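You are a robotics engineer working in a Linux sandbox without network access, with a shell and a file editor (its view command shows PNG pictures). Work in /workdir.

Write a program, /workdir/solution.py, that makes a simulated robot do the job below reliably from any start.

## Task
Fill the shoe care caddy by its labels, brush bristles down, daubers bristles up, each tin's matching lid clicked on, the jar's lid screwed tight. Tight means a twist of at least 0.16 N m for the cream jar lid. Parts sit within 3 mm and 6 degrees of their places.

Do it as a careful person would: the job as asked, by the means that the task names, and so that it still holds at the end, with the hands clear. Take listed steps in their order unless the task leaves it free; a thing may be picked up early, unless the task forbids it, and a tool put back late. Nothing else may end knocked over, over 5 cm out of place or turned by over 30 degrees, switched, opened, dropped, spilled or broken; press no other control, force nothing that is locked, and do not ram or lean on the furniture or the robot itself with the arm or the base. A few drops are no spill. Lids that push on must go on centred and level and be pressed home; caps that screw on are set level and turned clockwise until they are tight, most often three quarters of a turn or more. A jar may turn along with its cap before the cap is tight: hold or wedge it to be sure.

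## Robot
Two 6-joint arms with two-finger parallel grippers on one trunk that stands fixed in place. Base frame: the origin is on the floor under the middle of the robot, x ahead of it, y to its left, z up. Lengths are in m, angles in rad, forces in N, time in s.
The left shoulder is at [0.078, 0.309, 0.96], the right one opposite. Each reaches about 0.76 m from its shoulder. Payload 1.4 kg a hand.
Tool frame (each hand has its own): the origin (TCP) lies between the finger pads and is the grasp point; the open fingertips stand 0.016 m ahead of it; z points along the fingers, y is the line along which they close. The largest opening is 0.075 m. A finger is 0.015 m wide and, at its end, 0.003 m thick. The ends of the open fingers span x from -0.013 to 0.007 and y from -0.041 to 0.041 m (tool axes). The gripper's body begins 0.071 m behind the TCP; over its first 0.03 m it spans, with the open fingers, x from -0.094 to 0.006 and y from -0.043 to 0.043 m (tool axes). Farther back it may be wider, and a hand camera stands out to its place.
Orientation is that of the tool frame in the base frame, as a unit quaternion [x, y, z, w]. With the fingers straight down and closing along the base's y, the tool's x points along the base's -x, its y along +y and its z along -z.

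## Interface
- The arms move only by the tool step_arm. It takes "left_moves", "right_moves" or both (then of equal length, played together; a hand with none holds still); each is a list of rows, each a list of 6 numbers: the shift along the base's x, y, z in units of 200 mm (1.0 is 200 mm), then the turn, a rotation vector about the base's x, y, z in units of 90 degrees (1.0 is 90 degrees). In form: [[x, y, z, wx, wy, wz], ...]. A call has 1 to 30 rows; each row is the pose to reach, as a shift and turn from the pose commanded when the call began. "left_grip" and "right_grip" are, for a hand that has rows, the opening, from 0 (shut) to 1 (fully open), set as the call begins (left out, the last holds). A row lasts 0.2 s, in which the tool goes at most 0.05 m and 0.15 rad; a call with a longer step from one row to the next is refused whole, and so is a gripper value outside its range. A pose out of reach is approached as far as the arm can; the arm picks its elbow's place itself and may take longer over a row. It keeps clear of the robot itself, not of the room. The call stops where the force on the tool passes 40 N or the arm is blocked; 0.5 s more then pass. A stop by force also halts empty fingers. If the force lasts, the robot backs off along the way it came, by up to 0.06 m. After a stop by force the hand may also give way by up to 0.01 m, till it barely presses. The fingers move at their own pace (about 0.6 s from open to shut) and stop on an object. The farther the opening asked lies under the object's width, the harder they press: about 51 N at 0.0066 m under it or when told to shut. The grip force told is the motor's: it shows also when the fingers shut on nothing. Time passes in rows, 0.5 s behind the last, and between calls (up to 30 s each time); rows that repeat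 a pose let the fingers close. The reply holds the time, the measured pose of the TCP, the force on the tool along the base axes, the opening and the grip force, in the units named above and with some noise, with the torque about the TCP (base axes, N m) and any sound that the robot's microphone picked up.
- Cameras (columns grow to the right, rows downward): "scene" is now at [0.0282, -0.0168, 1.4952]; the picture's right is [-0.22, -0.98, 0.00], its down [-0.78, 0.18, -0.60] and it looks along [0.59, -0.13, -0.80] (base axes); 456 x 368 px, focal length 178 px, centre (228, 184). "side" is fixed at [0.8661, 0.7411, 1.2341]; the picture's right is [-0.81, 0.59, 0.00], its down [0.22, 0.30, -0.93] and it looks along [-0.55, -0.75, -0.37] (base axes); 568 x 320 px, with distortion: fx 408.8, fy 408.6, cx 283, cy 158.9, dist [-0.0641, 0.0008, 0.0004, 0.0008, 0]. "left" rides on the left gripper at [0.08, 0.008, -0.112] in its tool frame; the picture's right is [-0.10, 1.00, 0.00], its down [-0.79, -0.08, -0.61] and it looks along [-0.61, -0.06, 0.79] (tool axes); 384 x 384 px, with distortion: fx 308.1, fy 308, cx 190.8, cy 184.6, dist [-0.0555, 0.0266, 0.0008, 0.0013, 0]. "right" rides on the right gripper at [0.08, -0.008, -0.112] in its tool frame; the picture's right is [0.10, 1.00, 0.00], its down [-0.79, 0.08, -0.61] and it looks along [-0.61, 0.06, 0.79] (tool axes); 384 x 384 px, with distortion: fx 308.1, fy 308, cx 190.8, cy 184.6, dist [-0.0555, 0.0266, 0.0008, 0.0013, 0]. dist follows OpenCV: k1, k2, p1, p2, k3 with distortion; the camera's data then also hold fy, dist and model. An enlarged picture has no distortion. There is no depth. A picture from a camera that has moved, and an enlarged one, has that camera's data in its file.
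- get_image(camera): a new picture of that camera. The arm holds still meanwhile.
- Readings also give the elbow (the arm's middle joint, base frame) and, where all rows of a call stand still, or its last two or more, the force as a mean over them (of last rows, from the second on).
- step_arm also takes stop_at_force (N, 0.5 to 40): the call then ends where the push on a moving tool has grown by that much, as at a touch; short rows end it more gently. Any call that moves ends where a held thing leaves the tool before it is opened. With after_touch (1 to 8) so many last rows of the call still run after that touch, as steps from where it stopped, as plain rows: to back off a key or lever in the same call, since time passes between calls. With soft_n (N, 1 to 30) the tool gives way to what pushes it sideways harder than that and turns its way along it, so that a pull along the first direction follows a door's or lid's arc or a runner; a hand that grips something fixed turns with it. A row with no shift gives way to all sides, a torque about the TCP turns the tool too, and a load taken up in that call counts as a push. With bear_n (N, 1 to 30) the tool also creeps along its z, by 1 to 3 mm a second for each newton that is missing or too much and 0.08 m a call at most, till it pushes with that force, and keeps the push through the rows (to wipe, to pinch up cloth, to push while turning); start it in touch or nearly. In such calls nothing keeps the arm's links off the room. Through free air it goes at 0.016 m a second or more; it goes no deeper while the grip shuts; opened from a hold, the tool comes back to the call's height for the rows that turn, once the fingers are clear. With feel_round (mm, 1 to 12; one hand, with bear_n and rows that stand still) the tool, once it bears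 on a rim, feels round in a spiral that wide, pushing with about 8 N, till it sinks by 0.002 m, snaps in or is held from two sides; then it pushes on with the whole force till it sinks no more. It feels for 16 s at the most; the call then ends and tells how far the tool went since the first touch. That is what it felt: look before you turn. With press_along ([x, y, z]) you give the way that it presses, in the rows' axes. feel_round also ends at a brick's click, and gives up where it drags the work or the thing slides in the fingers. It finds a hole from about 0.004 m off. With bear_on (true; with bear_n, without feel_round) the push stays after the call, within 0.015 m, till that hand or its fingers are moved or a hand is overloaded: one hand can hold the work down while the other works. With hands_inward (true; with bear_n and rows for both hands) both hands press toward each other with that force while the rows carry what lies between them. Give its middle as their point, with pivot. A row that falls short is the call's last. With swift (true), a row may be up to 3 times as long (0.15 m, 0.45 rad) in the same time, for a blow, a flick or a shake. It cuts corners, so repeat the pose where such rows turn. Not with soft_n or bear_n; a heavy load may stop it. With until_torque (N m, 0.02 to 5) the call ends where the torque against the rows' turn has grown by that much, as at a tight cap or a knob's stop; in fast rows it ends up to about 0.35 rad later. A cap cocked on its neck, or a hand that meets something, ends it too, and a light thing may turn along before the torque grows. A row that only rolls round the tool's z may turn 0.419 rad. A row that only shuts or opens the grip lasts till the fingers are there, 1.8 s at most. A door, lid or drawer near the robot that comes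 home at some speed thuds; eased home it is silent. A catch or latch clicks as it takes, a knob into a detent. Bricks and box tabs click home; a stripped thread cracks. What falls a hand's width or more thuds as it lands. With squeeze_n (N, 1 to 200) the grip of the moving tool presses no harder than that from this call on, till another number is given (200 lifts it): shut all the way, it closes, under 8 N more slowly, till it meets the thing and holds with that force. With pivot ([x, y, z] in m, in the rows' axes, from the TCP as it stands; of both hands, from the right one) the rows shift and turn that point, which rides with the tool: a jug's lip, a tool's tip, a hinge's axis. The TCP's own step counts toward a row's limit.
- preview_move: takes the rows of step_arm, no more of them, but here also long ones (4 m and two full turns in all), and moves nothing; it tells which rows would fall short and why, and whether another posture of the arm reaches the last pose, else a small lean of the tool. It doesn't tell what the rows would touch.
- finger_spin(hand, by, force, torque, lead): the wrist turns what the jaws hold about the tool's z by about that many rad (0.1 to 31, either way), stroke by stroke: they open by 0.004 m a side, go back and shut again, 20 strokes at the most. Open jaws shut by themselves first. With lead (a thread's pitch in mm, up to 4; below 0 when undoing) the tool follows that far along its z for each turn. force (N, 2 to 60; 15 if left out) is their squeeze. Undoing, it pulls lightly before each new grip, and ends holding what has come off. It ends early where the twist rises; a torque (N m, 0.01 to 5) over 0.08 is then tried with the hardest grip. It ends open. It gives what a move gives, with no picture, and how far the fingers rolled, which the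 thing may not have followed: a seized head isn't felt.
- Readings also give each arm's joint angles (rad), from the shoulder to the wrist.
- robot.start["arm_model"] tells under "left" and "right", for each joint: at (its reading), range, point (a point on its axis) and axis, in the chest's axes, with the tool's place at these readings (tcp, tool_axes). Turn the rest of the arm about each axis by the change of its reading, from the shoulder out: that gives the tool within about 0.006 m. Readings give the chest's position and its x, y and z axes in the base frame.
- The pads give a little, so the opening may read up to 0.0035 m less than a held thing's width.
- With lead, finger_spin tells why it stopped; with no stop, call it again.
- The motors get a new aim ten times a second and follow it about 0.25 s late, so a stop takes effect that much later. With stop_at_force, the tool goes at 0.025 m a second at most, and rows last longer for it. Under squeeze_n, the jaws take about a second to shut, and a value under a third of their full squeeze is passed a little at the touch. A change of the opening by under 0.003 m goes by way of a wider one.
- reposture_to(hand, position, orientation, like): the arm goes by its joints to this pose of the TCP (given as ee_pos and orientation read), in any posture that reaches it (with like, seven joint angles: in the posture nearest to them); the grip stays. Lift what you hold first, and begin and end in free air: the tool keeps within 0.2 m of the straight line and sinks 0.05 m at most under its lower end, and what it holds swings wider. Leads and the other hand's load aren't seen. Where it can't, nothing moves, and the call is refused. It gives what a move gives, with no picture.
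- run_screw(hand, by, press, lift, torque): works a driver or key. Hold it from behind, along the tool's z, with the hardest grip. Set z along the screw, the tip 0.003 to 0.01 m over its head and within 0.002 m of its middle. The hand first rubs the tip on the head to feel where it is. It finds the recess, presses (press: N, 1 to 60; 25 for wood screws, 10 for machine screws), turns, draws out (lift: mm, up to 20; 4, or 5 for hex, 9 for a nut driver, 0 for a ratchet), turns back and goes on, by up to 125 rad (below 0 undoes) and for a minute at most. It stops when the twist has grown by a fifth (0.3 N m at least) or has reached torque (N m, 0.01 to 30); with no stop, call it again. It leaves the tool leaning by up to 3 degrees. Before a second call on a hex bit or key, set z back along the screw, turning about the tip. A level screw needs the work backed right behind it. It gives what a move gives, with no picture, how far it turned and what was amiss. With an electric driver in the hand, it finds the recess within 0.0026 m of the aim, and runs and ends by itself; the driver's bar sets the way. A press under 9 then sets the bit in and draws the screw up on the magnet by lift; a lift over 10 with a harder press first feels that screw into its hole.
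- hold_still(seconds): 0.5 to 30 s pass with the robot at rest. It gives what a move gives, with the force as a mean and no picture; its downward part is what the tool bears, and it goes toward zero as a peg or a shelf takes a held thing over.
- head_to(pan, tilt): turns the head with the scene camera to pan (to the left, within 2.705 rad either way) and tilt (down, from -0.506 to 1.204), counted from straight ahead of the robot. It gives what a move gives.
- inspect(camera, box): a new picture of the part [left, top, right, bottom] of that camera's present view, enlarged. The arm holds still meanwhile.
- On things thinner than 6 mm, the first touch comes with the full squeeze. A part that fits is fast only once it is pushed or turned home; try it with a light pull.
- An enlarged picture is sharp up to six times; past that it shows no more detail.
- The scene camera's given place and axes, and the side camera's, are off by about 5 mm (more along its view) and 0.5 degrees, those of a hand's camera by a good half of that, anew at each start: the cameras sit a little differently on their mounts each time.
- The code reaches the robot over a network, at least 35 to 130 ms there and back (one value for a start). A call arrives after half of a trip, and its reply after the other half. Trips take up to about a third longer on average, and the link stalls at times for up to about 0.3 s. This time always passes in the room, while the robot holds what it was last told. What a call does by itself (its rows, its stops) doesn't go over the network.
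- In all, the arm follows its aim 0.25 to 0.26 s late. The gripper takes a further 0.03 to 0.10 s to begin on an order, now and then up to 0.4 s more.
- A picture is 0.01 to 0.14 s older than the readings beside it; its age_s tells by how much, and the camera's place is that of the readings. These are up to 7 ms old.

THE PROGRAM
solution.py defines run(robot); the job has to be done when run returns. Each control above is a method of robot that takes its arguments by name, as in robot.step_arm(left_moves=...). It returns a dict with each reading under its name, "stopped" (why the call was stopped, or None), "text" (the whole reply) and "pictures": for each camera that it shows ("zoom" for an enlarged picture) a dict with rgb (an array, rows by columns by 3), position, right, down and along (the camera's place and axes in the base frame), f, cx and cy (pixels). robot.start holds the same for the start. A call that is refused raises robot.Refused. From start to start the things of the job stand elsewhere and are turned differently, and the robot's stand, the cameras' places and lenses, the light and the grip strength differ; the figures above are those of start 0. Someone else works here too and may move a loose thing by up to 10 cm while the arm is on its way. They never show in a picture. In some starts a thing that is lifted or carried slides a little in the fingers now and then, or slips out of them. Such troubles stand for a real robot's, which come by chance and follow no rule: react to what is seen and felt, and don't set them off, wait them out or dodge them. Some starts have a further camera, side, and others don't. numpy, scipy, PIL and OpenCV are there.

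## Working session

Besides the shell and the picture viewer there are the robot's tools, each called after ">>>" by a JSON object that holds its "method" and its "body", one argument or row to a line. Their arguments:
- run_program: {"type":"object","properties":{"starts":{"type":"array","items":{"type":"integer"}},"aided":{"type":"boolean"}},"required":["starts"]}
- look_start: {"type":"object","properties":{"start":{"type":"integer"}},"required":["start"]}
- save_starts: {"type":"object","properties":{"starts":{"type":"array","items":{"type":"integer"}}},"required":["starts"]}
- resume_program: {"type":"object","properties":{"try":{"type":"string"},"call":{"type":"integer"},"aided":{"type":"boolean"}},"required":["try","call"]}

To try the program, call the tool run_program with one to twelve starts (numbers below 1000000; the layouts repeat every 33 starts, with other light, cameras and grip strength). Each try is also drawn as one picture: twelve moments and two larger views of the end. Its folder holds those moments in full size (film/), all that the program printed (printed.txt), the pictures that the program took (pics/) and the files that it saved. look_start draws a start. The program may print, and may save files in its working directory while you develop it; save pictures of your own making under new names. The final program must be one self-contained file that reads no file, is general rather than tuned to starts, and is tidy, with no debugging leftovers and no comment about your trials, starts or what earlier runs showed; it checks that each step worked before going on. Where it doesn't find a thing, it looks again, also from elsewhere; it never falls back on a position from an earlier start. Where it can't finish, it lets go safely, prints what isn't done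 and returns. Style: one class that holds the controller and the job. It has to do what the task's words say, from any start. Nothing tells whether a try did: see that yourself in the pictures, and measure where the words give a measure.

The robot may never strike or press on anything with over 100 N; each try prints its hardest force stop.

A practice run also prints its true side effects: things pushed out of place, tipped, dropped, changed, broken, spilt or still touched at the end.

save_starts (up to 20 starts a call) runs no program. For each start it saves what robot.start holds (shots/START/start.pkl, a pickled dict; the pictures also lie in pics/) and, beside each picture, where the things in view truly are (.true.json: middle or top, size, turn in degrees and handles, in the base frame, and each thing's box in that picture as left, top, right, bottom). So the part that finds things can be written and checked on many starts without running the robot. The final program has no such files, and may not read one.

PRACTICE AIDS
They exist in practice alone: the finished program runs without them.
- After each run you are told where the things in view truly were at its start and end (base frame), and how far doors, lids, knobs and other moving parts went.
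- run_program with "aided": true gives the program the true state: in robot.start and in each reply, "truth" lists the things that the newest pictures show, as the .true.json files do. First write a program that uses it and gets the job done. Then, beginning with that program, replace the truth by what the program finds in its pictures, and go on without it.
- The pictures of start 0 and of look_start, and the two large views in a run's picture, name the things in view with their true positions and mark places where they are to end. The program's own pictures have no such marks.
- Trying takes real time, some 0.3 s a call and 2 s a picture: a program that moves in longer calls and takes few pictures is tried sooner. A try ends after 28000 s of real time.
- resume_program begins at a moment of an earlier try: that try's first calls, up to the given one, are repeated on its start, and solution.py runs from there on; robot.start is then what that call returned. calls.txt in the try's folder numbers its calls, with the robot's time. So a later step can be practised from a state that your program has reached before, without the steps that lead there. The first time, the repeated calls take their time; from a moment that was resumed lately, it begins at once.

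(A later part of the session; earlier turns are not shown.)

```bash
cd /workdir && cat src/a_head.py src/a_head2.py src/b_tables.py src/c_aaa.py
```

```text
"""Fills the shoe care caddy by its labels and closes the tins and the jar.

All poses are 4 x 4 matrices in the caddy's frame: origin on the work board under the
caddy's middle, x away from the robot, y to its left, z up. Tables are in millimetres.
"""
from types import SimpleNamespace as Record

import cv2
import numpy as np
from scipy.spatial.transform import Rotation

MM = 0.001
DEG = np.pi / 180
X, Y, Z = np.eye(3)


# ---------------------------------------------------------------- geometry

def pose(shift=(0, 0, 0), turn=(0, 0, 0)):
    """Poses from shifts and rotation vectors, singly or in stacks."""
    shift, turn = np.broadcast_arrays(np.asarray(shift, float), np.asarray(turn, float))
    T = np.zeros(shift.shape[:-1] + (4, 4))
    T[..., :3, :3] = Rotation.from_rotvec(turn.reshape(-1, 3).copy()).as_matrix().reshape(T[..., :3, :3].shape)
    T[..., :3, 3] = shift
    T[..., 3, 3] = 1
    return T


def spin(axis, angle):
    return pose(turn=np.asarray(angle, float)[..., None] * axis)


def inv(T):
    out = T.copy()
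    out[..., :3, :3] = np.swapaxes(T[..., :3, :3], -1, -2)
    out[..., :3, 3] = -np.einsum('...ji,...j->...i', T[..., :3, :3], T[..., :3, 3])
    return out


def apply(T, points):
    """Carries (n, 3) points by a pose or a stack of poses."""
    return points @ np.swapaxes(T[..., :3, :3], -1, -2) + T[..., None, :3, 3]


def gap(A, B):
    """Shift and rotation vector that lead from pose A to pose B."""
    R = B[..., :3, :3] @ np.swapaxes(A[..., :3, :3], -1, -2)
    turn = Rotation.from_matrix(R.reshape(-1, 3, 3)).as_rotvec().reshape(R.shape[:-1])
    return np.concatenate([B[..., :3, 3] - A[..., :3, 3], turn], -1)


def moved(T, step):
    """The pose after a shift and a turn about its own origin; undoes gap."""
    step = np.asarray(step, float)
    out = pose(turn=step[..., 3:]) @ T
    out[..., :3, 3] = T[..., :3, 3] + step[..., :3]
    return out


def raised(T, height):
    return pose(np.asarray(height, float)[..., None] * Z) @ T


def frame(origin, *axes):
    """The pose whose axes come nearest to the given ones."""
    u, _, vt = np.linalg.svd(np.column_stack(axes))
    T = pose(origin)
    T[:3, :3] = u @ vt
    return T


def norm(v):
    return np.linalg.norm(v, axis=-1)


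def unit(v):
    return v / (norm(v)[..., None] + 1e-12)


def slope(T):
    """Angle between a pose's z and the vertical."""
    return np.arccos(np.clip(T[..., 2, 2], -1, 1))


def box_distance(points, boxes):
    """Signed distance to the nearest of some boxes (x0, x1, y0, y1, z0, z1)."""
    best = np.full(points.shape[:-1], np.inf)
    for box in boxes:
        d = np.maximum(box[::2] - points, points - box[1::2])
        best = np.minimum(best, norm(np.maximum(d, 0)) + np.minimum(d.max(-1), 0))
    return best


# ---------------------------------------------------------------- outlines and shapes

def contour(corners, paints, closed=True, spacing=4.0, normal=Z):
    """Edge points along a polygon; its inside lies to the left, seen against the normal."""
    corners = np.array(corners, float)
    ends = np.roll(corners, -1, 0) if closed else corners[1:]
    points, tangents = [], []
    for a, b in zip(corners, ends):
        n = max(1, round(norm(b - a) / spacing))
        points += [a + (b - a) * (k + 0.5) / n for k in range(n)]
        tangents += [unit(b - a)] * n
    return Record(points=np.array(points) * MM, tangents=np.array(tangents), outward=np.cross(tangents, normal),
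                  paints=np.tile([PAINTS.index(p) for p in paints], (len(points), 1)))


def rectangle(x0, x1, y0, y1, z):
    return [(x0, y0, z), (x1, y0, z), (x1, y1, z), (x0, y1, z)]


def circle(x, y, z, radius, n=32):
    radius /= np.cos(np.pi / n)
    return [(x + radius * np.cos(a), y + radius * np.sin(a), z) for a in np.arange(n) * 2 * np.pi / n]


def joined(records):
    return Record(**{key: np.concatenate([vars(r)[key] for r in records]) for key in vars(records[0])})


def picked(record, index):
    return Record(**{key: value[index] for key, value in vars(record).items()})


def carried(T, edges):
    R = T[:3, :3].T
    return Record(points=apply(T, edges.points), tangents=edges.tangents @ R, outward=edges.outward @ R,
                  paints=edges.paints)


def loft(profile, core=(0, 0)):
    """A solid whose profile (radius, height, paint from there on) is swept round a rectangular core."""
    r, z = np.array([row[:2] for row in profile], float).T * MM
    paints = np.array([PAINTS.index(row[2]) for row in profile[:-1]])
    core = np.array(core) * MM
    if core.any():
        anchors, angles = [], []
        corners = core * [(1, 1), (-1, 1), (-1, -1), (1, -1)]
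        for k, (a, b) in enumerate(zip(corners, np.roll(corners, -1, 0))):
            n = round(norm(b - a) / 0.004)
            anchors += [a] * 5 + [a + (b - a) * (i + 0.5) / n for i in range(n)]
            angles += list(k + np.linspace(0, 1, 5)) + [k + 1] * n
        anchors, angles = np.array(anchors), np.array(angles) * np.pi / 2
    else:
        n = 56 if r.max() > 0.015 else 28
        anchors, angles = np.zeros((n, 2)), np.arange(n) * 2 * np.pi / n
    radial = np.column_stack([np.cos(angles), np.sin(angles), 0 * angles])
    anchors = np.column_stack([anchors, 0 * angles]) * (r > 0)[:, None, None]
    points = anchors + r[:, None, None] * radial + z[:, None, None] * Z
    dr, dz = unit(np.column_stack([np.diff(r), np.diff(z)])).T
    normals = dz[:, None, None] * radial - dr[:, None, None] * Z

    step = np.roll(points, -1, 1) - points
    area = norm(np.cross(points[1:] - points[:-1], step[1:] + step[:-1])).ravel()
    draw = np.searchsorted(np.cumsum(area), (np.arange(400) + 0.5) / 400 * area.sum())
    i, j = np.unravel_index(draw, normals.shape[:2])
    t = 0.1 + 0.8 * (np.arange(400) * 0.618 % 1)[:, None]
    t = np.where(r[i, None] == 0, np.sqrt(t), np.where(r[i + 1, None] == 0, 1 - np.sqrt(t), t))
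    skin = Record(points=points[i, j] * (1 - t) + points[i + 1, j] * t, normals=normals[i, j], paints=paints[i])

    convex = dr[:-1] * dz[1:] - dz[:-1] * dr[1:] > 1e-3
    slabs = [(min(r[k], r[k + 1]), z[k], z[k + 1]) for k in range(len(dz)) if z[k + 1] - z[k] > 0.9 * MM]
    return Record(points=points, normals=normals, tangents=np.cross(Z, radial), paints=paints, convex=convex,
                  skin=skin, hull=points[1:-1][convex][:, ::2].reshape(-1, 3), slabs=slabs, core=core,
                  half=core + r.max(), height=z.max(), round=not core.any())


def shape_distance(shape, T, points):
    """Signed distance from points to a lofted solid at pose T."""
    p = (points - T[:3, 3]) @ T[:3, :3]
    reach = norm(np.maximum(abs(p[..., :2]) - shape.core, 0))
    best = np.full(reach.shape, np.inf)
    for radius, low, high in shape.slabs:
        a, b = reach - radius, np.maximum(low - p[..., 2], p[..., 2] - high)
        best = np.minimum(best, np.hypot(np.maximum(a, 0), np.maximum(b, 0)) + np.minimum(np.maximum(a, b), 0))
    return best


def outline(shape, T, eye):
    """The silhouette and the paint borders that a lofted solid shows to an eye."""
    P, N, paints = shape.points, shape.normals, shape.paints
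    facing = (N * (apply(inv(T), eye[None]) - P[:-1])).sum(-1)
    below, above = facing[:-1] > 0, facing[1:] > 0
    i, j = np.nonzero((below != above) & shape.convex[:, None])
    found = [Record(points=P[i + 1, j], tangents=shape.tangents[j], outward=N[i, j] + N[i + 1, j],
                    paints=np.column_stack([paints[i + above[i, j]], 0 * i]))]
    i, j = np.nonzero(below & above & (paints[:-1] != paints[1:])[:, None])
    found.append(Record(points=P[i + 1, j], tangents=shape.tangents[j], outward=unit(P[i + 2, j] - P[i + 1, j]),
                        paints=np.column_stack([paints[i], paints[i + 1]])))
    for i, j in zip(*np.nonzero(facing * np.roll(facing, -1, 1) < 0)):
        k = (j + 1) % P.shape[1]
        t = facing[i, j] / (facing[i, j] - facing[i, k])
        a, b = P[i:i + 2, j] * (1 - t) + P[i:i + 2, k] * t
        n = int(norm(b - a) / 0.0025)
        if n:
            found.append(Record(points=a + (b - a) * (np.arange(n)[:, None] + 0.5) / n,
                                tangents=np.tile(unit(b - a), (n, 1)), outward=np.tile(N[i, j], (n, 1)),
                                paints=np.tile([paints[i], 0], (n, 1))))
    return carried(T, joined(found))


# ---------------------------------------------------------------- the robot

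JOINT_LOW = np.array([-2.58, -1.536, 0.42, -1.536, 0.035, -2.059]) + 0.04
JOINT_HIGH = np.array([2.58, 2.059, 3.054, 1.536, 3.107, 2.059]) - 0.04
JOINT_MIDDLE = np.array([0.3, 0.6, 1.3, 0.9, np.pi / 2, 0])
UPPER_ARM, FOREARM, FOREARM_RISE = 0.264, 0.245, 0.06
TRUNK = np.array([(-0.3, 0.17, -0.43, 0.43, 0.8, 0.903), (0.0, 0.12, 0.24, 0.36, 0.8, 1.02),
                  (0.0, 0.12, -0.36, -0.24, 0.8, 1.02), (-0.06, 0.06, -0.06, 0.06, 0.8, 1.6)])
FINGERS_DOWN = spin(Y, np.pi)
FULL_OPENING = 75.2 * MM

# How far a joint sags from its aim, how far the aim must lead it against friction, and half its gear's play.
SAG = np.array([0, 0.2, 0.2, 0.05, 0, 0]) * DEG
FRICTION_LEAD = np.array([0.35, 1.2, 0.7, 0.55, 0.65, 0.55]) * DEG
PLAY = 0.2 * DEG
# A one-row kick moves a joint by a share of what it exceeds a threshold by, with some scatter.
KICK_THRESHOLD = np.array([0.8, 2.0, 1.6, 0.85, 1.25, 1.1]) * DEG
KICK_SHARE = np.array([0.35, 0.5, 0.65, 0.55, 0.5, 0.4])
KICK_SCATTER = np.array([0.08, 0.08, 0.12, 0.05, 0.03, 0.05]) * DEG
JOINT_CHOICES = np.arange(1, 64)[:, None] >> np.arange(6) & 1

# An arm's errors: joint zeros, joint gains, gear play, the arm's stand, and a rest that holds only nearby.
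ERROR_MEAN = np.r_[np.zeros(12), np.array([0.2, 0.08, 0.05, 0.12, 0.12, 0.2]) * DEG, np.zeros(12)]
ERROR_SPREAD = np.r_[np.array([1.0, 1.0, 1.2, 2.5, 2.5, 2.5]) * DEG, [0.003, 0.005, 0.005, 0.012, 0.012, 0.004],
                     [0.08 * DEG] * 6, [10 * MM] * 3, [0.8 * DEG] * 3, [0.7 * MM] * 3, [0.18 * DEG] * 3]

# The finger's silhouette in the hand camera: tool x, distance outside the pad, tool z.
FINGER_OUTLINE = [(7, 23.4, -54.2), (7, 6.7, -14.3), (7, 1.8, 12.8), (4.8, 0, 15.1), (-8, 0, 14.1), (-40.5, 0, -33.3)]
NIP = np.array([-0.5, 0, 11]) * MM

# Balls (x, y, z, radius) round a shut finger and round the gripper's body, each with a margin.
FINGER_BALLS = np.array([(x, thick / 2, z, thick / 2 + margin) for z, thick, margin, xs in (
    (14, 2.5, 1.2, (-7, 0, 6)), (7, 3.5, 1.5, (-11, -3, 5)), (0, 4.5, 2, (-16, -6, 5)), (-8, 6, 2, (-21, -9, 4)),
    (-17, 8, 3, (-26, -12, 3)), (-29, 13, 3, (-32, -15, 1)), (-43, 19, 3, (-39, -20, -2)),
    (-58, 25, 3, (-47, -26, -5))) for x in xs]) * MM
BODY_BALLS = np.array([(x, y, -82, 16) for x in (-85, -58, -30, -3) for y in (-34, 0, 34)]
                      + [(-44, 0, -118, 35), (-44, 0, -155, 35), (10, 0, -122, 12), (34, 0, -119, 11),
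                         (56, 0, -116, 11), (80, 0, -112, 24)]) * MM
WRIST_BALLS = np.array([(0, 0, 0, 45), (35, 0, 55, 40), (74, 0, 0, 38), (74, 0, 55, 38)]) * MM
FOREARM_BALLS = np.array([(120, 0, 60, 40), (185, 0, 60, 40)]) * MM


def links(side, q):
    """Shoulder, elbow, wrist, hand and tool of an arm, from its stand, for joint angles or stacks of them."""
    shoulder = spin(Z, -side * q[..., 0]) @ pose(0.02 * X, q[..., 1:2] * Y)
    elbow = shoulder @ pose(UPPER_ARM * Z, (q[..., 2:3] - np.pi / 2) * Y)
    wrist = elbow @ pose(FOREARM * X + FOREARM_RISE * Z, q[..., 3:4] * Y)
    hand = wrist @ pose(0.074 * X, side * (q[..., 4:5] - np.pi / 2) * Z)
    tool = hand @ spin(X, -side * q[..., 5]) @ pose((0.1663, 0, -0.044), np.pi / 2 * Y)
    return shoulder, elbow, wrist, hand, tool


def joints(side, tool):
    """Joint angles for tool poses given from the arm's stand; NaN where out of reach."""
    hand = tool[..., :3, 3] - 0.044 * tool[..., :3, 0] - 0.1663 * tool[..., :3, 2]
    azimuth = np.arctan2(hand[..., 1], hand[..., 0])
    M = spin(Z, -azimuth) @ tool @ spin(Y, -np.pi / 2)
    pitch = np.arctan2(-M[..., 2, 0], M[..., 0, 0])
    out = norm(hand[..., :2]) - 0.02 - 0.074 * np.cos(pitch)
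    up = hand[..., 2] + 0.074 * np.sin(pitch)
    forearm = np.hypot(FOREARM, FOREARM_RISE)
    cosine = (out ** 2 + up ** 2 - UPPER_ARM ** 2 - forearm ** 2) / (2 * UPPER_ARM * forearm)
    bend = np.arccos(np.where(abs(cosine) <= 1, cosine, np.nan))
    lean = np.arctan2(out, up) - np.arctan2(forearm * np.sin(bend), UPPER_ARM + forearm * np.cos(bend))
    elbow = bend + np.arctan2(FOREARM_RISE, FOREARM)
    return np.stack([-side * azimuth, lean, elbow, pitch - lean - elbow + np.pi / 2,
                     np.pi / 2 + side * np.arcsin(np.clip(M[..., 1, 0], -1, 1)),
                     -side * np.arctan2(-M[..., 1, 2], M[..., 1, 1])], -1)


def jacobian(side, q, hold):
    """How a frame on the tool shifts and turns with each joint, in the stand's axes."""
    frames = links(side, q + np.vstack([np.zeros(6), 1e-5 * np.eye(6)]))[-1] @ hold
    return gap(frames[0], frames[1:]).T / 1e-5


def burden(q):
    """By what factor each joint's friction grows with the weight that it carries."""
    elbow, wrist, hand = (norm(link[..., :2, 3]) for link in links(1, q)[1:4])
    factor = np.ones(q.shape)
    factor[..., 1] = 0.15 + elbow + wrist + hand
    factor[..., 3] += abs(hand - wrist) / 0.074
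    return factor


def joint_room(q):
    """The least distance of any joint from its limits; negative when out of reach."""
    return np.nan_to_num(np.minimum(q - JOINT_LOW, JOINT_HIGH - q).min(-1), nan=-1.0)


# ---------------------------------------------------------------- the work station

# Each paint's colour once the board is balanced to its own, and the shades it takes in shadow and gloss.
COLOURS = {
    'any': ((128, 128, 128), 0.0, 9.0),
    'board': ((137, 158, 125), 0.4, 1.5),
    'rim': ((200, 170, 120), 0.4, 1.5),
    'wood': ((140, 88, 54), 0.3, 1.6),
    'pocket': ((100, 60, 38), 0.2, 2.0),
    'paper': ((240, 235, 215), 0.4, 1.3),
    'metal': ((190, 190, 180), 0.4, 1.5),
    'black': ((42, 42, 42), 0.1, 2.2),
    'brown': ((110, 68, 46), 0.3, 1.8),
    'red': ((160, 42, 42), 0.3, 1.9),
    'green': ((55, 110, 80), 0.3, 1.7),
    'china': ((225, 220, 205), 0.4, 1.3),
    'cream': ((235, 220, 180), 0.4, 1.3),
    'beech': ((195, 145, 80), 0.35, 1.5),
    'yellow': ((210, 180, 85), 0.35, 1.4),
}
PAINTS = list(COLOURS)
TYPICAL, DARKEST, BRIGHTEST = (np.array([c[k] for c in COLOURS.values()], float) for k in range(3))

BOARD_HEIGHT = 0.76
TABLE = np.array([-190, 600, -800, 800, -50, -11]) * MM
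BOARD = np.array([-152.5, 112.5, -410, 410, -11, 0]) * MM
STANDS = [(10, 190), (-55, 190)]
FIXTURES = np.array([(-94, 94, -153, 153, 0, 8), (-91, 8, -150, 150, 0, 21), (8, 91, -150, 150, 0, 27),
                     (8, 91, -150, -48, 0, 42)] + [(x - 16, x + 16, y - 16, y + 16, 0, 25) for x, y in STANDS]) * MM
GROUND = np.vstack([TABLE, BOARD, FIXTURES])
# The shoe rack, its spare shelf, the shoes and the spray bottle stand behind the board.
KEEP_OUT = np.array([(178, 450, -55, 205, -11, 175), (125, 450, 215, 470, -11, 5), (190, 450, -380, -55, -11, 160),
                     (165, 260, -465, -365, -11, 245)]) * MM
WORK_AREA = np.array([-190, 175, -530, 540, -11, 60]) * MM

LABELS = joined([contour(rectangle(*label), ('paper', 'wood'), spacing=5.0) for label in (
    [(-86.8, -69.6, y - 28.15, y + 28.15, 22.5) for y in (111, 37, -37, -111)]
    + [(17.2, 34.5, 54.4, 110.6, 27.9), (17.2, 34.5, -44.2, 2.1, 27.9),
       (17.2, 34.5, -97.3, -50.9, 42.9), (17.2, 34.5, -147.3, -100.9, 42.9)])])
LANDMARKS = joined(
    [LABELS,
     contour(rectangle(-145.7, -131.6, -50.1, 50.1, 0.5), ('paper', 'board'), spacing=6.0),
     contour(rectangle(-148.8, 108.8, -406.3, 406.3, 0.3), ('board', 'rim'), spacing=12.0)]
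    + [contour(rim, ('pocket', 'wood'), spacing=6.0) for rim in (
        [circle(-36.5, y, 21, 26.9) for y in (111, 37, -37)]
        + [circle(-36.5, -111, 21, 23.3), circle(65.5, -73.8, 42, 7.4, 14), circle(65.5, -123.8, 42, 7.4, 14),
           rectangle(43.7, 83.9, 21.5, 143.3, 27), rectangle(50.3, 77.5, -39.6, -2.4, 27)])])


def tin_shape(paint):
    return loft([(0, 0, paint), (24, 0, paint), (25.7, 1.7, paint), (26, 9, paint), (27.4, 14.6, paint),
                 (25.2, 15.1, 'metal'), (25.2, 26, 'metal'), (24.8, 26.9, 'metal'), (24.15, 26.7, paint),
                 (0, 26.7, paint)])


def lid_shape(paint, radius, height):
    return loft([(0, 0, paint), (radius, 0, paint), (radius, height - 2, paint), (radius - 0.6, height - 0.6, paint),
                 (radius - 2, height, paint), (0, height, paint)])


def dauber_shape(paint):
    return loft([(0, 0, 'beech'), (6.6, 0, 'beech'), (6.6, 67, 'beech'), (11.8, 74, 'beech'), (11.8, 80, 'beech'),
                 (11, 80.3, paint), (11, 96, paint), (9, 99, paint), (0, 99, paint)])


JAR = loft([(0, 0, 'china'), (21, 0, 'china'), (22.5, 1.5, 'china'), (22.5, 15.9, 'green'), (22.5, 35.6, 'china'),
            (22.5, 38.8, 'china'), (21.6, 40.2, 'china'), (19.6, 40.8, 'china'), (19.6, 51.2, 'china'),
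            (19, 52, 'china'), (17.45, 52, 'cream'), (0, 52, 'cream')])
BRUSH = loft([(0, 0, 'black'), (1, 0, 'black'), (1, 21, 'beech'), (4, 21, 'beech'), (5, 23, 'beech'),
              (5, 34, 'beech'), (4, 36.2, 'beech'), (2, 37, 'beech'), (0, 37, 'beech')], core=(55, 14))
BLOCK = loft([(0, 0, 'yellow'), (1, 0, 'yellow'), (2, 1, 'yellow'), (2, 33, 'yellow'), (1, 34, 'yellow'),
              (0, 34, 'yellow')], core=(16, 11))


def grasps_of(shape, nips):
    """Tool poses on a solid that put the nip at these (x, height, depth), pitched all round; with their costs."""
    yaws = [0] if shape.round or shape.half[0] > 0.03 else [0, np.pi / 2]
    table = [(pose(np.array([x, 0, height]) * MM, yaw * Z) @ spin(Y, pitch) @ FINGERS_DOWN
              @ pose(-NIP + depth * MM * Z), 0.15 * rank + 0.2 * (yaw > 0))
             for rank, (x, height, depth) in enumerate(nips) for yaw in yaws for pitch in np.arange(-18, 18) * 10 * DEG]
    tools, costs = (np.array(column) for column in zip(*table))
    palm = np.vstack([BODY_BALLS, [(x * MM, 0, -0.06, 0.008) for x in range(-60, 10, 10)]])
    free = (shape_distance(shape, np.eye(4), apply(tools, palm[:, :3])) > palm[:, 3]).all(1)
    return Record(tools=tools[free], costs=costs[free], widths=2 * (abs(tools[free, :2, 1]) @ shape.half))


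def part(name, kind, shape, nips, slot=None, depth=0, on=None):
    """A thing to stow, which goes so deep into its slot (x, y, rim) or onto another part."""
    seat = pose((np.array(slot) - depth * Z) * MM, np.pi / 2 * Z) if slot else None
    return Record(name=name, kind=kind, shape=shape, grasps=grasps_of(shape, nips), seat=seat, depth=depth * MM, on=on,
                  pose=None, done=False, failures=0)


def all_parts():
    parts = []
    lid_nips = [(0, 7, 0), (0, 9, 0)]
    for paint, y in (('black', 111), ('brown', 37), ('red', -37)):
        tin = part(f'{paint} tin', 'tin', tin_shape(paint), [(0, 20.5, 0)], (-36.5, y, 21), 10.7)
        parts += [tin, part(f'{paint} lid', 'lid', lid_shape(paint, 28.5, 15), lid_nips, depth=12, on=tin)]
    jar = part('cream jar', 'jar', JAR, [(0, 24, 4), (0, 29, 0)], (-36.5, -111, 21), 10.7)
    brush_nips = [(0, 27, 0), (0, 30, 0), (20, 28, 0), (-20, 28, 0)]
    return parts + [
        jar, part('jar lid', 'cap', lid_shape('green', 23, 16), lid_nips, depth=11, on=jar),
        part('brush', 'brush', BRUSH, brush_nips, (63.8, 82.4, 27), 16.8),
        part('suede block', 'block', BLOCK, [(0, 18, 2), (0, 22, 0), (0, 26, 0)], (63.9, -21, 27), 16.8),
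        part('black dauber', 'dauber', dauber_shape('black'), [(0, 76, 4)], (65.5, -73.8, 42), 32),
        part('white dauber', 'dauber', dauber_shape('china'), [(0, 76, 4)], (65.5, -123.8, 42), 32)]


def ground_height(points):
    height = np.full(points.shape[:-1], TABLE[5])
    for box in GROUND[1:]:
        over = ((points[..., :2] > box[0:4:2]) & (points[..., :2] < box[1:4:2])).all(-1)
        height = np.where(over, np.maximum(height, box[5]), height)
    return height


def grounded(shape, T):
    """The poses lifted or lowered till the solid touches the table, the board or the caddy."""
    points = apply(T, np.vstack([shape.hull, shape.skin.points[::2]]))
    return raised(T, (ground_height(points) - points[..., 2]).max(-1))


def resting_turns(shape):
    """The ways a solid can rest, each in several yaws and about its middle: upright, on a side, upside down."""
    half_turn = spin(Z, np.arange(12) * 15 * DEG)
    full_turn = spin(Z, np.arange(16) * 22.5 * DEG)
    upright = half_turn[:1] if shape.round else half_turn
    sides = [spin(X, np.pi / 2)] + ([spin(Y, np.pi / 2)] if not shape.round and shape.half[0] < shape.height else [])
    lying = np.concatenate([full_turn @ side for side in sides])
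    return [turns @ pose(-shape.height / 2 * Z) for turns in (upright, lying, upright @ spin(X, np.pi))]


def middle(shape, T):
    return T[..., :3, 3] + T[..., :3, 2] * shape.height / 2


def symmetries(shape):
    """Turns about its own axis that leave a solid as it was."""
    return spin(Z, np.arange(0, 360, 15 if shape.round else 180) * DEG)


class CaddyJob:
    """The robot's controller and the job that it does."""

    def __init__(self, robot):
        self.robot = robot
        self.random = np.random.default_rng(0)
        self.parts = all_parts()
        self.arms = [self.new_arm('left', 1), self.new_arm('right', -1)]
        self.base = np.eye(4)
        self.scene = None
        self.reply = robot.start

    def solids(self, *without):
        """Shape and pose of each part whose place is known."""
        return [(p.shape, p.pose) for p in self.parts if p.pose is not None and not any(p is w for w in without)]
```

```bash
cd /workdir && cat src/c_vision.py src/d_survey.py
```

```text
    # ------------------------------------------------------------ pictures

    @staticmethod
    def view_of(picture, camera):
        """A picture with the pose of its camera."""
        return Record(image=picture['rgb'].astype(np.float32), camera=camera, f=picture['f'],
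                      centre=np.array([picture['cx'], picture['cy']]) - 0.5, gain=np.ones(3), hand=None)

    @staticmethod
    def project(view, points):
        p = (points - view.camera[:3, 3]) @ view.camera[:3, :3]
        return p[..., :2] / np.maximum(p[..., 2:], 1e-3) * view.f + view.centre

    @staticmethod
    def sample(image, pixels):
        flat = pixels.reshape(-1, 2).astype(np.float32)
        grid = np.resize(flat, (len(flat) // 512 + 1, 512, 2))
        values = cv2.remap(image, grid, None, cv2.INTER_LINEAR, borderMode=cv2.BORDER_REPLICATE)
        return values.reshape(-1, *image.shape[2:])[:len(flat)].reshape(pixels.shape[:-1] + image.shape[2:])

    @staticmethod
    def framed(view, pixels, margin=3):
        return ((pixels > margin) & (pixels < np.array(view.image.shape[1::-1]) - 1 - margin)).all(-1)

    @staticmethod
    def likeness(colours, paints):
        """How well balanced colours fit the paints with these indices, from 0 to 1."""
        def hue(c):
            c = c + 0.08 * c.sum(-1, keepdims=True) + 6
            return np.log(c[..., ::2] / c[..., 1:2])

        seen, wanted = hue(colours), hue(TYPICAL[paints])
        share = np.clip((seen * wanted).sum(-1) / ((wanted ** 2).sum(-1) + 1e-6), 0.55, 1.35)
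        miss = norm(seen - share[..., None] * wanted) / (0.06 + 0.12 * norm(wanted))
        shade = (colours.sum(-1) + 1) / TYPICAL[paints].sum(-1)
        off = np.log(np.clip(shade, DARKEST[paints] + 1e-6, BRIGHTEST[paints]) / shade) / 0.2
        return np.where(np.asarray(paints) > 0, np.exp(-0.5 * (miss ** 2 + off ** 2)), 1.0)

    def visible(self, view, points, solids=(), fixtures=True):
        """Which points the view shows, past the gripper, the caddy and the given (shape, pose) solids."""
        pixels = self.project(view, points)
        shown = self.framed(view, pixels)
        if view.hand:
            cover = self.sample(view.hand.mask, pixels)
            outside = abs(apply(inv(view.hand.tool), points)[:, 1]) > view.hand.opening / 2 - 0.5 * MM
            shown &= (cover < 1.5) & ~((cover > 0) & outside)
        steps = np.array([1.5, 3, 5, 8, 12, 17, 23, 30, 39, 50, 63, 78, 96, 118]) * MM
        rays = points[shown, None] + unit(view.camera[:3, 3] - points[shown])[:, None] * steps[:, None]
        depth = box_distance(rays, FIXTURES) if fixtures else np.ones(rays.shape[:2])
        for shape, T in solids:
            depth = np.minimum(depth, shape_distance(shape, T, rays))
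        shown[shown] = depth.min(1, initial=1.0) > -0.25 * MM
        return shown

    def edge_candidates(self, view, edges, axes, spread, reach):
        """The steps in colour across each expected edge, and how a motion about the axes shifts that edge."""
        pixels = self.project(view, edges.points)
        along = unit(self.project(view, edges.points + 1e-4 * edges.tangents) - pixels)
        across = along[:, ::-1] * [1, -1]
        across *= np.sign(((self.project(view, edges.points + 1e-4 * edges.outward) - pixels) * across)
                          .sum(1))[:, None]
        nudges = axes @ pose(*np.split(spread.T * 0.01, 2, 1)) @ inv(axes)
        jacobian = ((self.project(view, apply(nudges, edges.points)) - pixels) * across).sum(-1).T * 100
        width = np.clip(reach * np.median(norm(jacobian)), 3.5, 90)
        pitch = 0.5 if width < 12 else 1.0
        offsets = np.arange(-round(width / pitch) - 8, round(width / pitch) + 9) * pitch
        line = pixels[:, None] + offsets[:, None] * across[:, None]
        profile = sum(self.sample(view.image, line + k * along[:, None]) for k in (-1, 0, 1)) * view.gain / 3
        n = round(1 / pitch)
        step = np.roll(profile, -n, 1) - np.roll(profile, n, 1)
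        size = norm(step)
        before, after = np.roll(size, 1, 1), np.roll(size, -1, 1)
        peak = (size >= before) & (size > after) & (size > 7) & (abs(offsets) <= width) & self.framed(view, line)
        contrast = size / (norm(profile) + 60)
        strength = np.where(peak, contrast / (contrast + 0.12), 0)
        row = np.arange(len(pixels))[:, None]
        best = np.argsort(-strength, 1)[:, :10]
        place = offsets + 0.5 * pitch * (after - before) / np.maximum(2 * size - before - after, 1e-6)

        inner, outer = edges.paints[:, :1], edges.paints[:, 1:]
        agrees = (unit(step[row, best]) * unit(TYPICAL[outer] - TYPICAL[inner])).sum(-1)
        fits_in = self.likeness(profile[row, np.maximum(best - 3 * n, 0)], inner)
        beyond = profile[row, np.minimum(best + 3 * n, len(offsets) - 1)]
        fits_out = np.where(outer > 0, self.likeness(beyond, outer), 1 - self.likeness(beyond, inner))
        polarity = np.where(outer > 0, np.clip(agrees * 2, 0, 1), 1.0)
        polarity = np.where(inner == PAINTS.index('pocket'), np.maximum(polarity, 0.5), polarity)
        strength = strength[row, best] * (0.25 + 0.75 * fits_in) * (0.5 + 0.5 * fits_out) * polarity
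        return Record(jacobian=jacobian, places=place[row, best], strength=strength, width=np.full(len(pixels), width))

    def align(self, views, edges_in, axes, spread):
        """Finds the small motion about the axes that lays expected edges on those in the pictures.

        edges_in(view, motion) gives the visible edges after a motion; spread is a root of the motion's
        covariance. The result holds the motion, its six numbers, their covariance and the share of edges met.
        """
        x = np.zeros(6)
        fit = Record(motion=np.eye(4), step=x, covariance=spread @ spread.T, support=0.0, count=0)
        for reach, tries in ((2.5, 48), (0.8, 16), (0.0, 1), (0.0, 1)):
            seen = [(view, edges_in(view, fit.motion)) for view in views]
            seen = [self.edge_candidates(view, edges, axes, spread, reach)
                    for view, edges in seen if len(edges.points)]
            if not seen:
                break
            found = joined(seen)
            J, n = found.jacobian, len(found.width)
            worth = min(1.0, 40 / n)
            steps = self.random.normal(size=(tries, 6)) * reach / 2.2 * (np.arange(tries) > 0)[:, None]
            widest = max(found.width.max() / 6, 1.0)
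            for scale in np.geomspace(widest, max(widest / 3, 0.6), 7):
                miss = found.places - (steps @ J.T)[..., None]
                pull = found.strength * np.exp(-0.5 * (miss / scale) ** 2)
                total = pull.sum(-1)
                weight = pull / (total[..., None] + 0.15) * worth / (0.6 * scale) ** 2
                information = (J.T * weight.sum(-1)[:, None]) @ J
                push = (weight * miss).sum(-1) @ J - (x + steps)
                steps += np.linalg.solve(information + np.eye(6), push[..., None])[..., 0]
            best = np.argmax(worth * np.log1p(total / 0.15).sum(1) - 0.5 * ((x + steps) ** 2).sum(1))
            x = x + steps[best]
            fit = Record(motion=axes @ pose(*np.split(spread @ x, 2)) @ inv(axes), step=spread @ x,
                         covariance=spread @ np.linalg.solve(information[best] + np.eye(6), spread.T),
                         support=float(np.mean(total[best] / (total[best] + 0.15))), count=n)
        return fit

    def fit_shape(self, views, shape, T, sigma, axes=None, others=(), fixtures=True):
        """Refines the pose of a solid; sigma (mm, degrees) is about the axes, or else about its middle."""
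        def edges_in(view, motion):
            edges = outline(shape, motion @ T, view.camera[:3, 3])
            return picked(edges, self.visible(view, edges.points, [(shape, motion @ T), *others], fixtures))

        if axes is None:
            axes = pose(middle(shape, T))
        spread = np.diag(np.array(sigma) * np.repeat([MM, DEG], 3))
        if shape.round:
            own = axes[:3, :3].T @ T[:3, 2]
            spread[3:] -= np.outer(own, own) @ spread[3:]
        fit = self.align(views, edges_in, axes, spread)
        fit.pose = fit.motion @ T
        return fit

    def colour_fit(self, view, shape, T, others=()):
        """How well the solid's paints show where expected, less how far they spill past its outline."""
        eye = view.camera[:3, 3]
        solids = [(shape, T), *others]
        points = apply(T, shape.skin.points)
        facing = (shape.skin.normals @ T[:3, :3].T * unit(eye - points)).sum(1)
        shown = (facing > 0.15) & self.visible(view, points, solids)
        edges = outline(shape, T, eye)
        edges = picked(edges, (edges.paints[:, 1] == 0) & self.visible(view, edges.points, solids))
        if shown.sum() < 12 or len(edges.points) < 6:
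            return 0.0
        paints = shape.skin.paints[shown]
        fits = self.likeness(self.sample(view.image, self.project(view, points[shown])) * view.gain, paints)
        weight = facing[shown] / np.sqrt(np.bincount(paints, facing[shown])[paints])
        beyond = self.sample(view.image, self.project(view, edges.points + 4 * MM * unit(edges.outward)))
        spill = self.likeness(beyond * view.gain, edges.paints[:, 0])
        return float(np.average(fits, weights=weight) - 0.4 * spill.mean())

    def balance(self, view, gain):
        """Scales the view's colours so that the board has its own; keeps the given gain if it is out of sight."""
        grid = np.mgrid[BOARD[0] + 0.01:BOARD[1]:0.012, BOARD[2] + 0.01:BOARD[3]:0.012, :1].reshape(3, -1).T
        grid = grid[(ground_height(grid) < MM) & self.visible(view, grid)]
        red, green, blue = colours = self.sample(view.image, self.project(view, grid)).T
        board = (green > red) & (green < 1.35 * red) & (green > 1.08 * blue) & (green < 1.7 * blue) & (green > 60)
        view.gain = TYPICAL[PAINTS.index('board')] / np.median(colours[:, board], 1) if board.sum() > 12 else gain

    def label_contrast(self, view, motions):
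        """How much brighter than their surroundings the labels look after each motion of the caddy."""
        light = np.log(cv2.GaussianBlur(view.image[..., 2], (0, 0), 1.5) + 15)
        labels = picked(LABELS, slice(None, None, 3))
        inside, outside = (self.project(view, apply(motions, labels.points + step * MM * labels.outward))
                           for step in (-3.5, 4.5))
        contrast = np.clip(self.sample(light, inside) - self.sample(light, outside), -0.5, 0.7)
        shown = self.framed(view, inside) & self.framed(view, outside)
        return (contrast * shown).sum(-1)

    def fit_landmarks(self, view, axes, spread, guess=np.eye(4)):
        """The motion from where the view expects the caddy and the board to where it shows them."""
        def edges_in(seen_from, motion):
            edges = carried(motion @ guess, marks)
            return picked(edges, self.framed(seen_from, self.project(seen_from, edges.points)))

        from_guess = Record(**{**vars(view), 'camera': inv(guess) @ view.camera})
        marks = picked(LANDMARKS, self.visible(from_guess, LANDMARKS.points, self.solids()))
        fit = self.align([view], edges_in, axes, spread)
        fit.motion = fit.motion @ guess
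        return fit

    # ------------------------------------------------------------ finding things

    def zoom(self, camera, lens, pixels, most=6.0):
        """An enlarged picture of the camera that just takes in these pixels of its plain view."""
        size = np.array(lens['rgb'].shape[1::-1], float)
        low, high = pixels.min(0), pixels.max(0)
        half = size / 2 * np.clip(((high - low) / size).max(), 1 / most, 1)
        centre = np.clip((low + high) / 2, half, size - half)
        box = np.r_[centre - half, centre + half].round().astype(int).tolist()
        return self.call('inspect', camera=camera, box=box)['pictures']['zoom']

    def scene_view(self, points, tiles=1):
        """One view of these points through the head camera, joined from enlarged pictures side by side."""
        pixels = self.project(self.view_of(self.scene.lens, self.scene.camera), points)
        (left, top), (right, bottom) = pixels.min(0), pixels.max(0)
        cuts = np.linspace(left, right, tiles + 1)
        parts = [self.view_of(self.zoom('scene', self.scene.lens, np.array([(a - 2, top), (b + 2, bottom)])),
                              self.scene.camera) for a, b in zip(cuts, cuts[1:])]
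        view = parts[0]
        if tiles > 1:
            size = np.array(view.image.shape[1::-1])
            low = np.min([-p.centre * view.f / p.f for p in parts], 0)
            high = np.max([(size - 1 - p.centre) * view.f / p.f for p in parts], 0)
            grid = np.stack(np.meshgrid(np.arange(low[0], high[0]), np.arange(low[1], high[1])), -1)
            spots = [grid * p.f / view.f + p.centre for p in parts]
            inside = [np.minimum(s, size - 1 - s).min(-1) for s in spots]
            image = np.choose(np.argmax(inside, 0)[..., None], [self.sample(p.image, s) for p, s in zip(parts, spots)])
            view = Record(**{**vars(view), 'image': image, 'centre': -low})
        self.balance(view, self.scene.gain)
        self.scene.gain = view.gain
        return view

    def find_caddy(self):
        """Finds the caddy by its labels and makes its frame that of the job."""
        for pan in (0.0, -0.5, 0.5):
            self.call('head_to', pan=pan, tilt=1.0)
            lens = self.call('get_image', camera='scene')['pictures']['scene']
            camera = frame(lens['position'], lens['right'], lens['down'], lens['along'])
            self.scene = Record(lens=lens, camera=camera, gain=np.ones(3))
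            view = self.scene_view(apply(spin(Z, pan), np.array(rectangle(0.2, 0.7, -0.42, 0.3, BOARD_HEIGHT))))
            places = apply(spin(Z, pan), np.mgrid[0.28:0.66:0.005, -0.32:0.22:0.005, :1].reshape(3, -1).T)
            guesses = []
            for yaw in np.arange(-24, 25, 4) * DEG:
                tries = pose(places + BOARD_HEIGHT * Z, (pan + yaw) * Z)
                contrast = self.label_contrast(view, tries)
                guesses.append((contrast.max(), tries[contrast.argmax()]))
            caddy = max(guesses, key=lambda guess: guess[0])[1]
            view.camera = inv(caddy) @ camera
            self.balance(view, view.gain)
            fit = self.fit_landmarks(view, np.eye(4), np.diag([4 * MM, 4 * MM, 12 * MM, 0.4 * DEG, 0.4 * DEG, 2 * DEG]))
            if fit.support > 0.35:
                caddy = caddy @ fit.motion
                self.scene.camera = inv(caddy) @ camera
                self.base = inv(pose(caddy[:3, 3], np.arctan2(caddy[1, 0], caddy[0, 0]) * Z))
                return True
        return False

    def overview(self):
        """A sharp view of the whole work area through the head camera."""
        corners = np.array(rectangle(*WORK_AREA[:5]) + rectangle(*WORK_AREA[:4], WORK_AREA[5]))
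        view = self.scene_view(corners, tiles=3)
        fit = self.fit_landmarks(view, np.eye(4), np.diag([1.5 * MM, 1.5 * MM, 5 * MM] + [0.3 * DEG] * 3))
        if fit.support > 0.3:
            view.camera = self.scene.camera = inv(fit.motion) @ view.camera
        return view

    def paint_maps(self, view):
        colours = cv2.GaussianBlur(view.image, (0, 0), 0.8) * view.gain
        wanted = np.unique(np.concatenate([p.shape.paints for p in self.parts]))
        return {paint: self.likeness(colours, paint).astype(np.float32) for paint in wanted}

    def guesses(self, view, maps, shape, turns, places, count):
        """The likeliest few poses, by colour alone, of a solid that rests at one of the places."""
        found = []
        for turn in turns:
            origins = places + Z * (ground_height(places) - apply(turn, shape.hull)[:, 2].min())[:, None]
            scores = np.zeros(len(origins))
            for group in np.array_split(np.argsort(origins[:, 1]), 4):
                eye = view.camera[:3, 3] - origins[group].mean(0)
                skin = picked(shape.skin, slice(None, None, 3))
                points = apply(turn, skin.points)
                shown = ((skin.normals @ turn[:3, :3].T * unit(eye - points)).sum(1) > 0.25)
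                edges = picked(outline(shape, turn, eye), slice(None, None, 3))
                edges = picked(edges, edges.paints[:, 1] == 0)
                for spots, paints, weight in (
                        (points[shown], skin.paints[shown], 1.0),
                        (edges.points + 7 * MM * unit(edges.outward), edges.paints[:, 0], -0.5)):
                    for paint in np.unique(paints):
                        pixels = self.project(view, origins[group, None] + spots[paints == paint])
                        hits = self.sample(maps[paint], pixels) * self.framed(view, pixels)
                        scores[group] += weight * hits.sum(1) / len(paints)
            for _ in range(count):
                best = scores.argmax()
                found.append((scores[best], pose(origins[best]) @ turn))
                scores[norm(origins - origins[best]) < 0.025] = -1
        chosen = []
        for score, T in sorted(found, key=lambda guess: -guess[0]):
            if score > 0.12 and all(norm(middle(shape, T) - middle(shape, other)) > 0.025 for other in chosen):
                chosen.append(T)
        return chosen[:count]

    @staticmethod
    def leanings(shape, T):
        """The pose level and, near the board's edge, tipped over that edge."""
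        centre = middle(shape, T)
        over = np.maximum(BOARD[0:4:2] - centre[:2], centre[:2] - BOARD[1:4:2])
        ways = [np.sign(centre[k]) * (X, Y)[k] for k in (0, 1) if -0.015 < over[k] < 0.035 + shape.core[0]]
        ways += [unit(sum(ways))] if len(ways) == 2 else []
        turns = [np.zeros(3)] + [np.cross(Z, way) * (20 if shape.core[0] < 0.03 else 9) * DEG for way in ways]
        poses = pose(centre, turns) @ pose(-centre) @ T
        poses[0] = raised(T, ground_height(centre) - apply(T, shape.hull)[:, 2].min())
        poses[1:] = grounded(shape, poses[1:])
        return poses

    def judged(self, view, part, T, sigma, others=()):
        """A refined pose of the part, with a merit from its edges and its colours."""
        fit = self.fit_shape([view], part.shape, T, sigma, others=others)
        fit.part = part
        fit.merit = fit.support + self.colour_fit(view, part.shape, fit.pose, others) if fit.count > 12 else 0.0
        return fit

    def sightings(self, view, maps, part, others):
        """Poses at which the view may show the part, each with its merit."""
        shape = part.shape
        places = np.mgrid[WORK_AREA[0]:WORK_AREA[1]:0.006, WORK_AREA[2]:WORK_AREA[3]:0.006, :1].reshape(3, -1).T
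        places = places[box_distance(places, KEEP_OUT) > 0.005]
        main = np.bincount(shape.skin.paints).argmax()
        near = cv2.dilate(cv2.blur(maps[main], (5, 5)), np.ones((15, 15)))
        pixels = self.project(view, places + (ground_height(places) + shape.height / 2)[:, None] * Z)
        places = places[self.framed(view, pixels) & (self.sample(near, pixels) > 0.4)]
        tries = [pose((x * MM, y * MM, 0)) for x, y in STANDS if part.kind == 'dauber']
        found = []
        for oddness, turns, count in zip((0.0, 0.08, 0.16), resting_turns(shape), (3, 2, 1)):
            for T in self.guesses(view, maps, shape, turns, places, count) if len(places) > 4 else ():
                tries += list(self.leanings(shape, T))
            for T in tries:
                fit = self.judged(view, part, T, (3.5, 3.5, 1.5, 3.5, 3.5, 6), others)
                fit.merit -= oddness + (0.15 if ground_height(middle(shape, T)) > MM and part.kind != 'dauber' else 0)
                found.append(fit)
            tries = []
        return found

    def find_parts(self, view, wanted):
        """Gives each wanted part the best pose that the view offers and no likelier part claims."""
        maps = self.paint_maps(view)
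        others = self.solids(*wanted)
        found = [fit for part in wanted for fit in self.sightings(view, maps, part, others)]
        for part in wanted:
            part.pose = None
        for fit in sorted(found, key=lambda fit: -fit.merit):
            part = fit.part
            if part.pose is None and fit.merit > 0.6:
                skin = apply(fit.pose, part.shape.skin.points)
                if all(np.mean(shape_distance(shape, T, skin) < -MM) < 0.04 for shape, T in self.solids()):
                    part.pose = fit.pose
        return found
```

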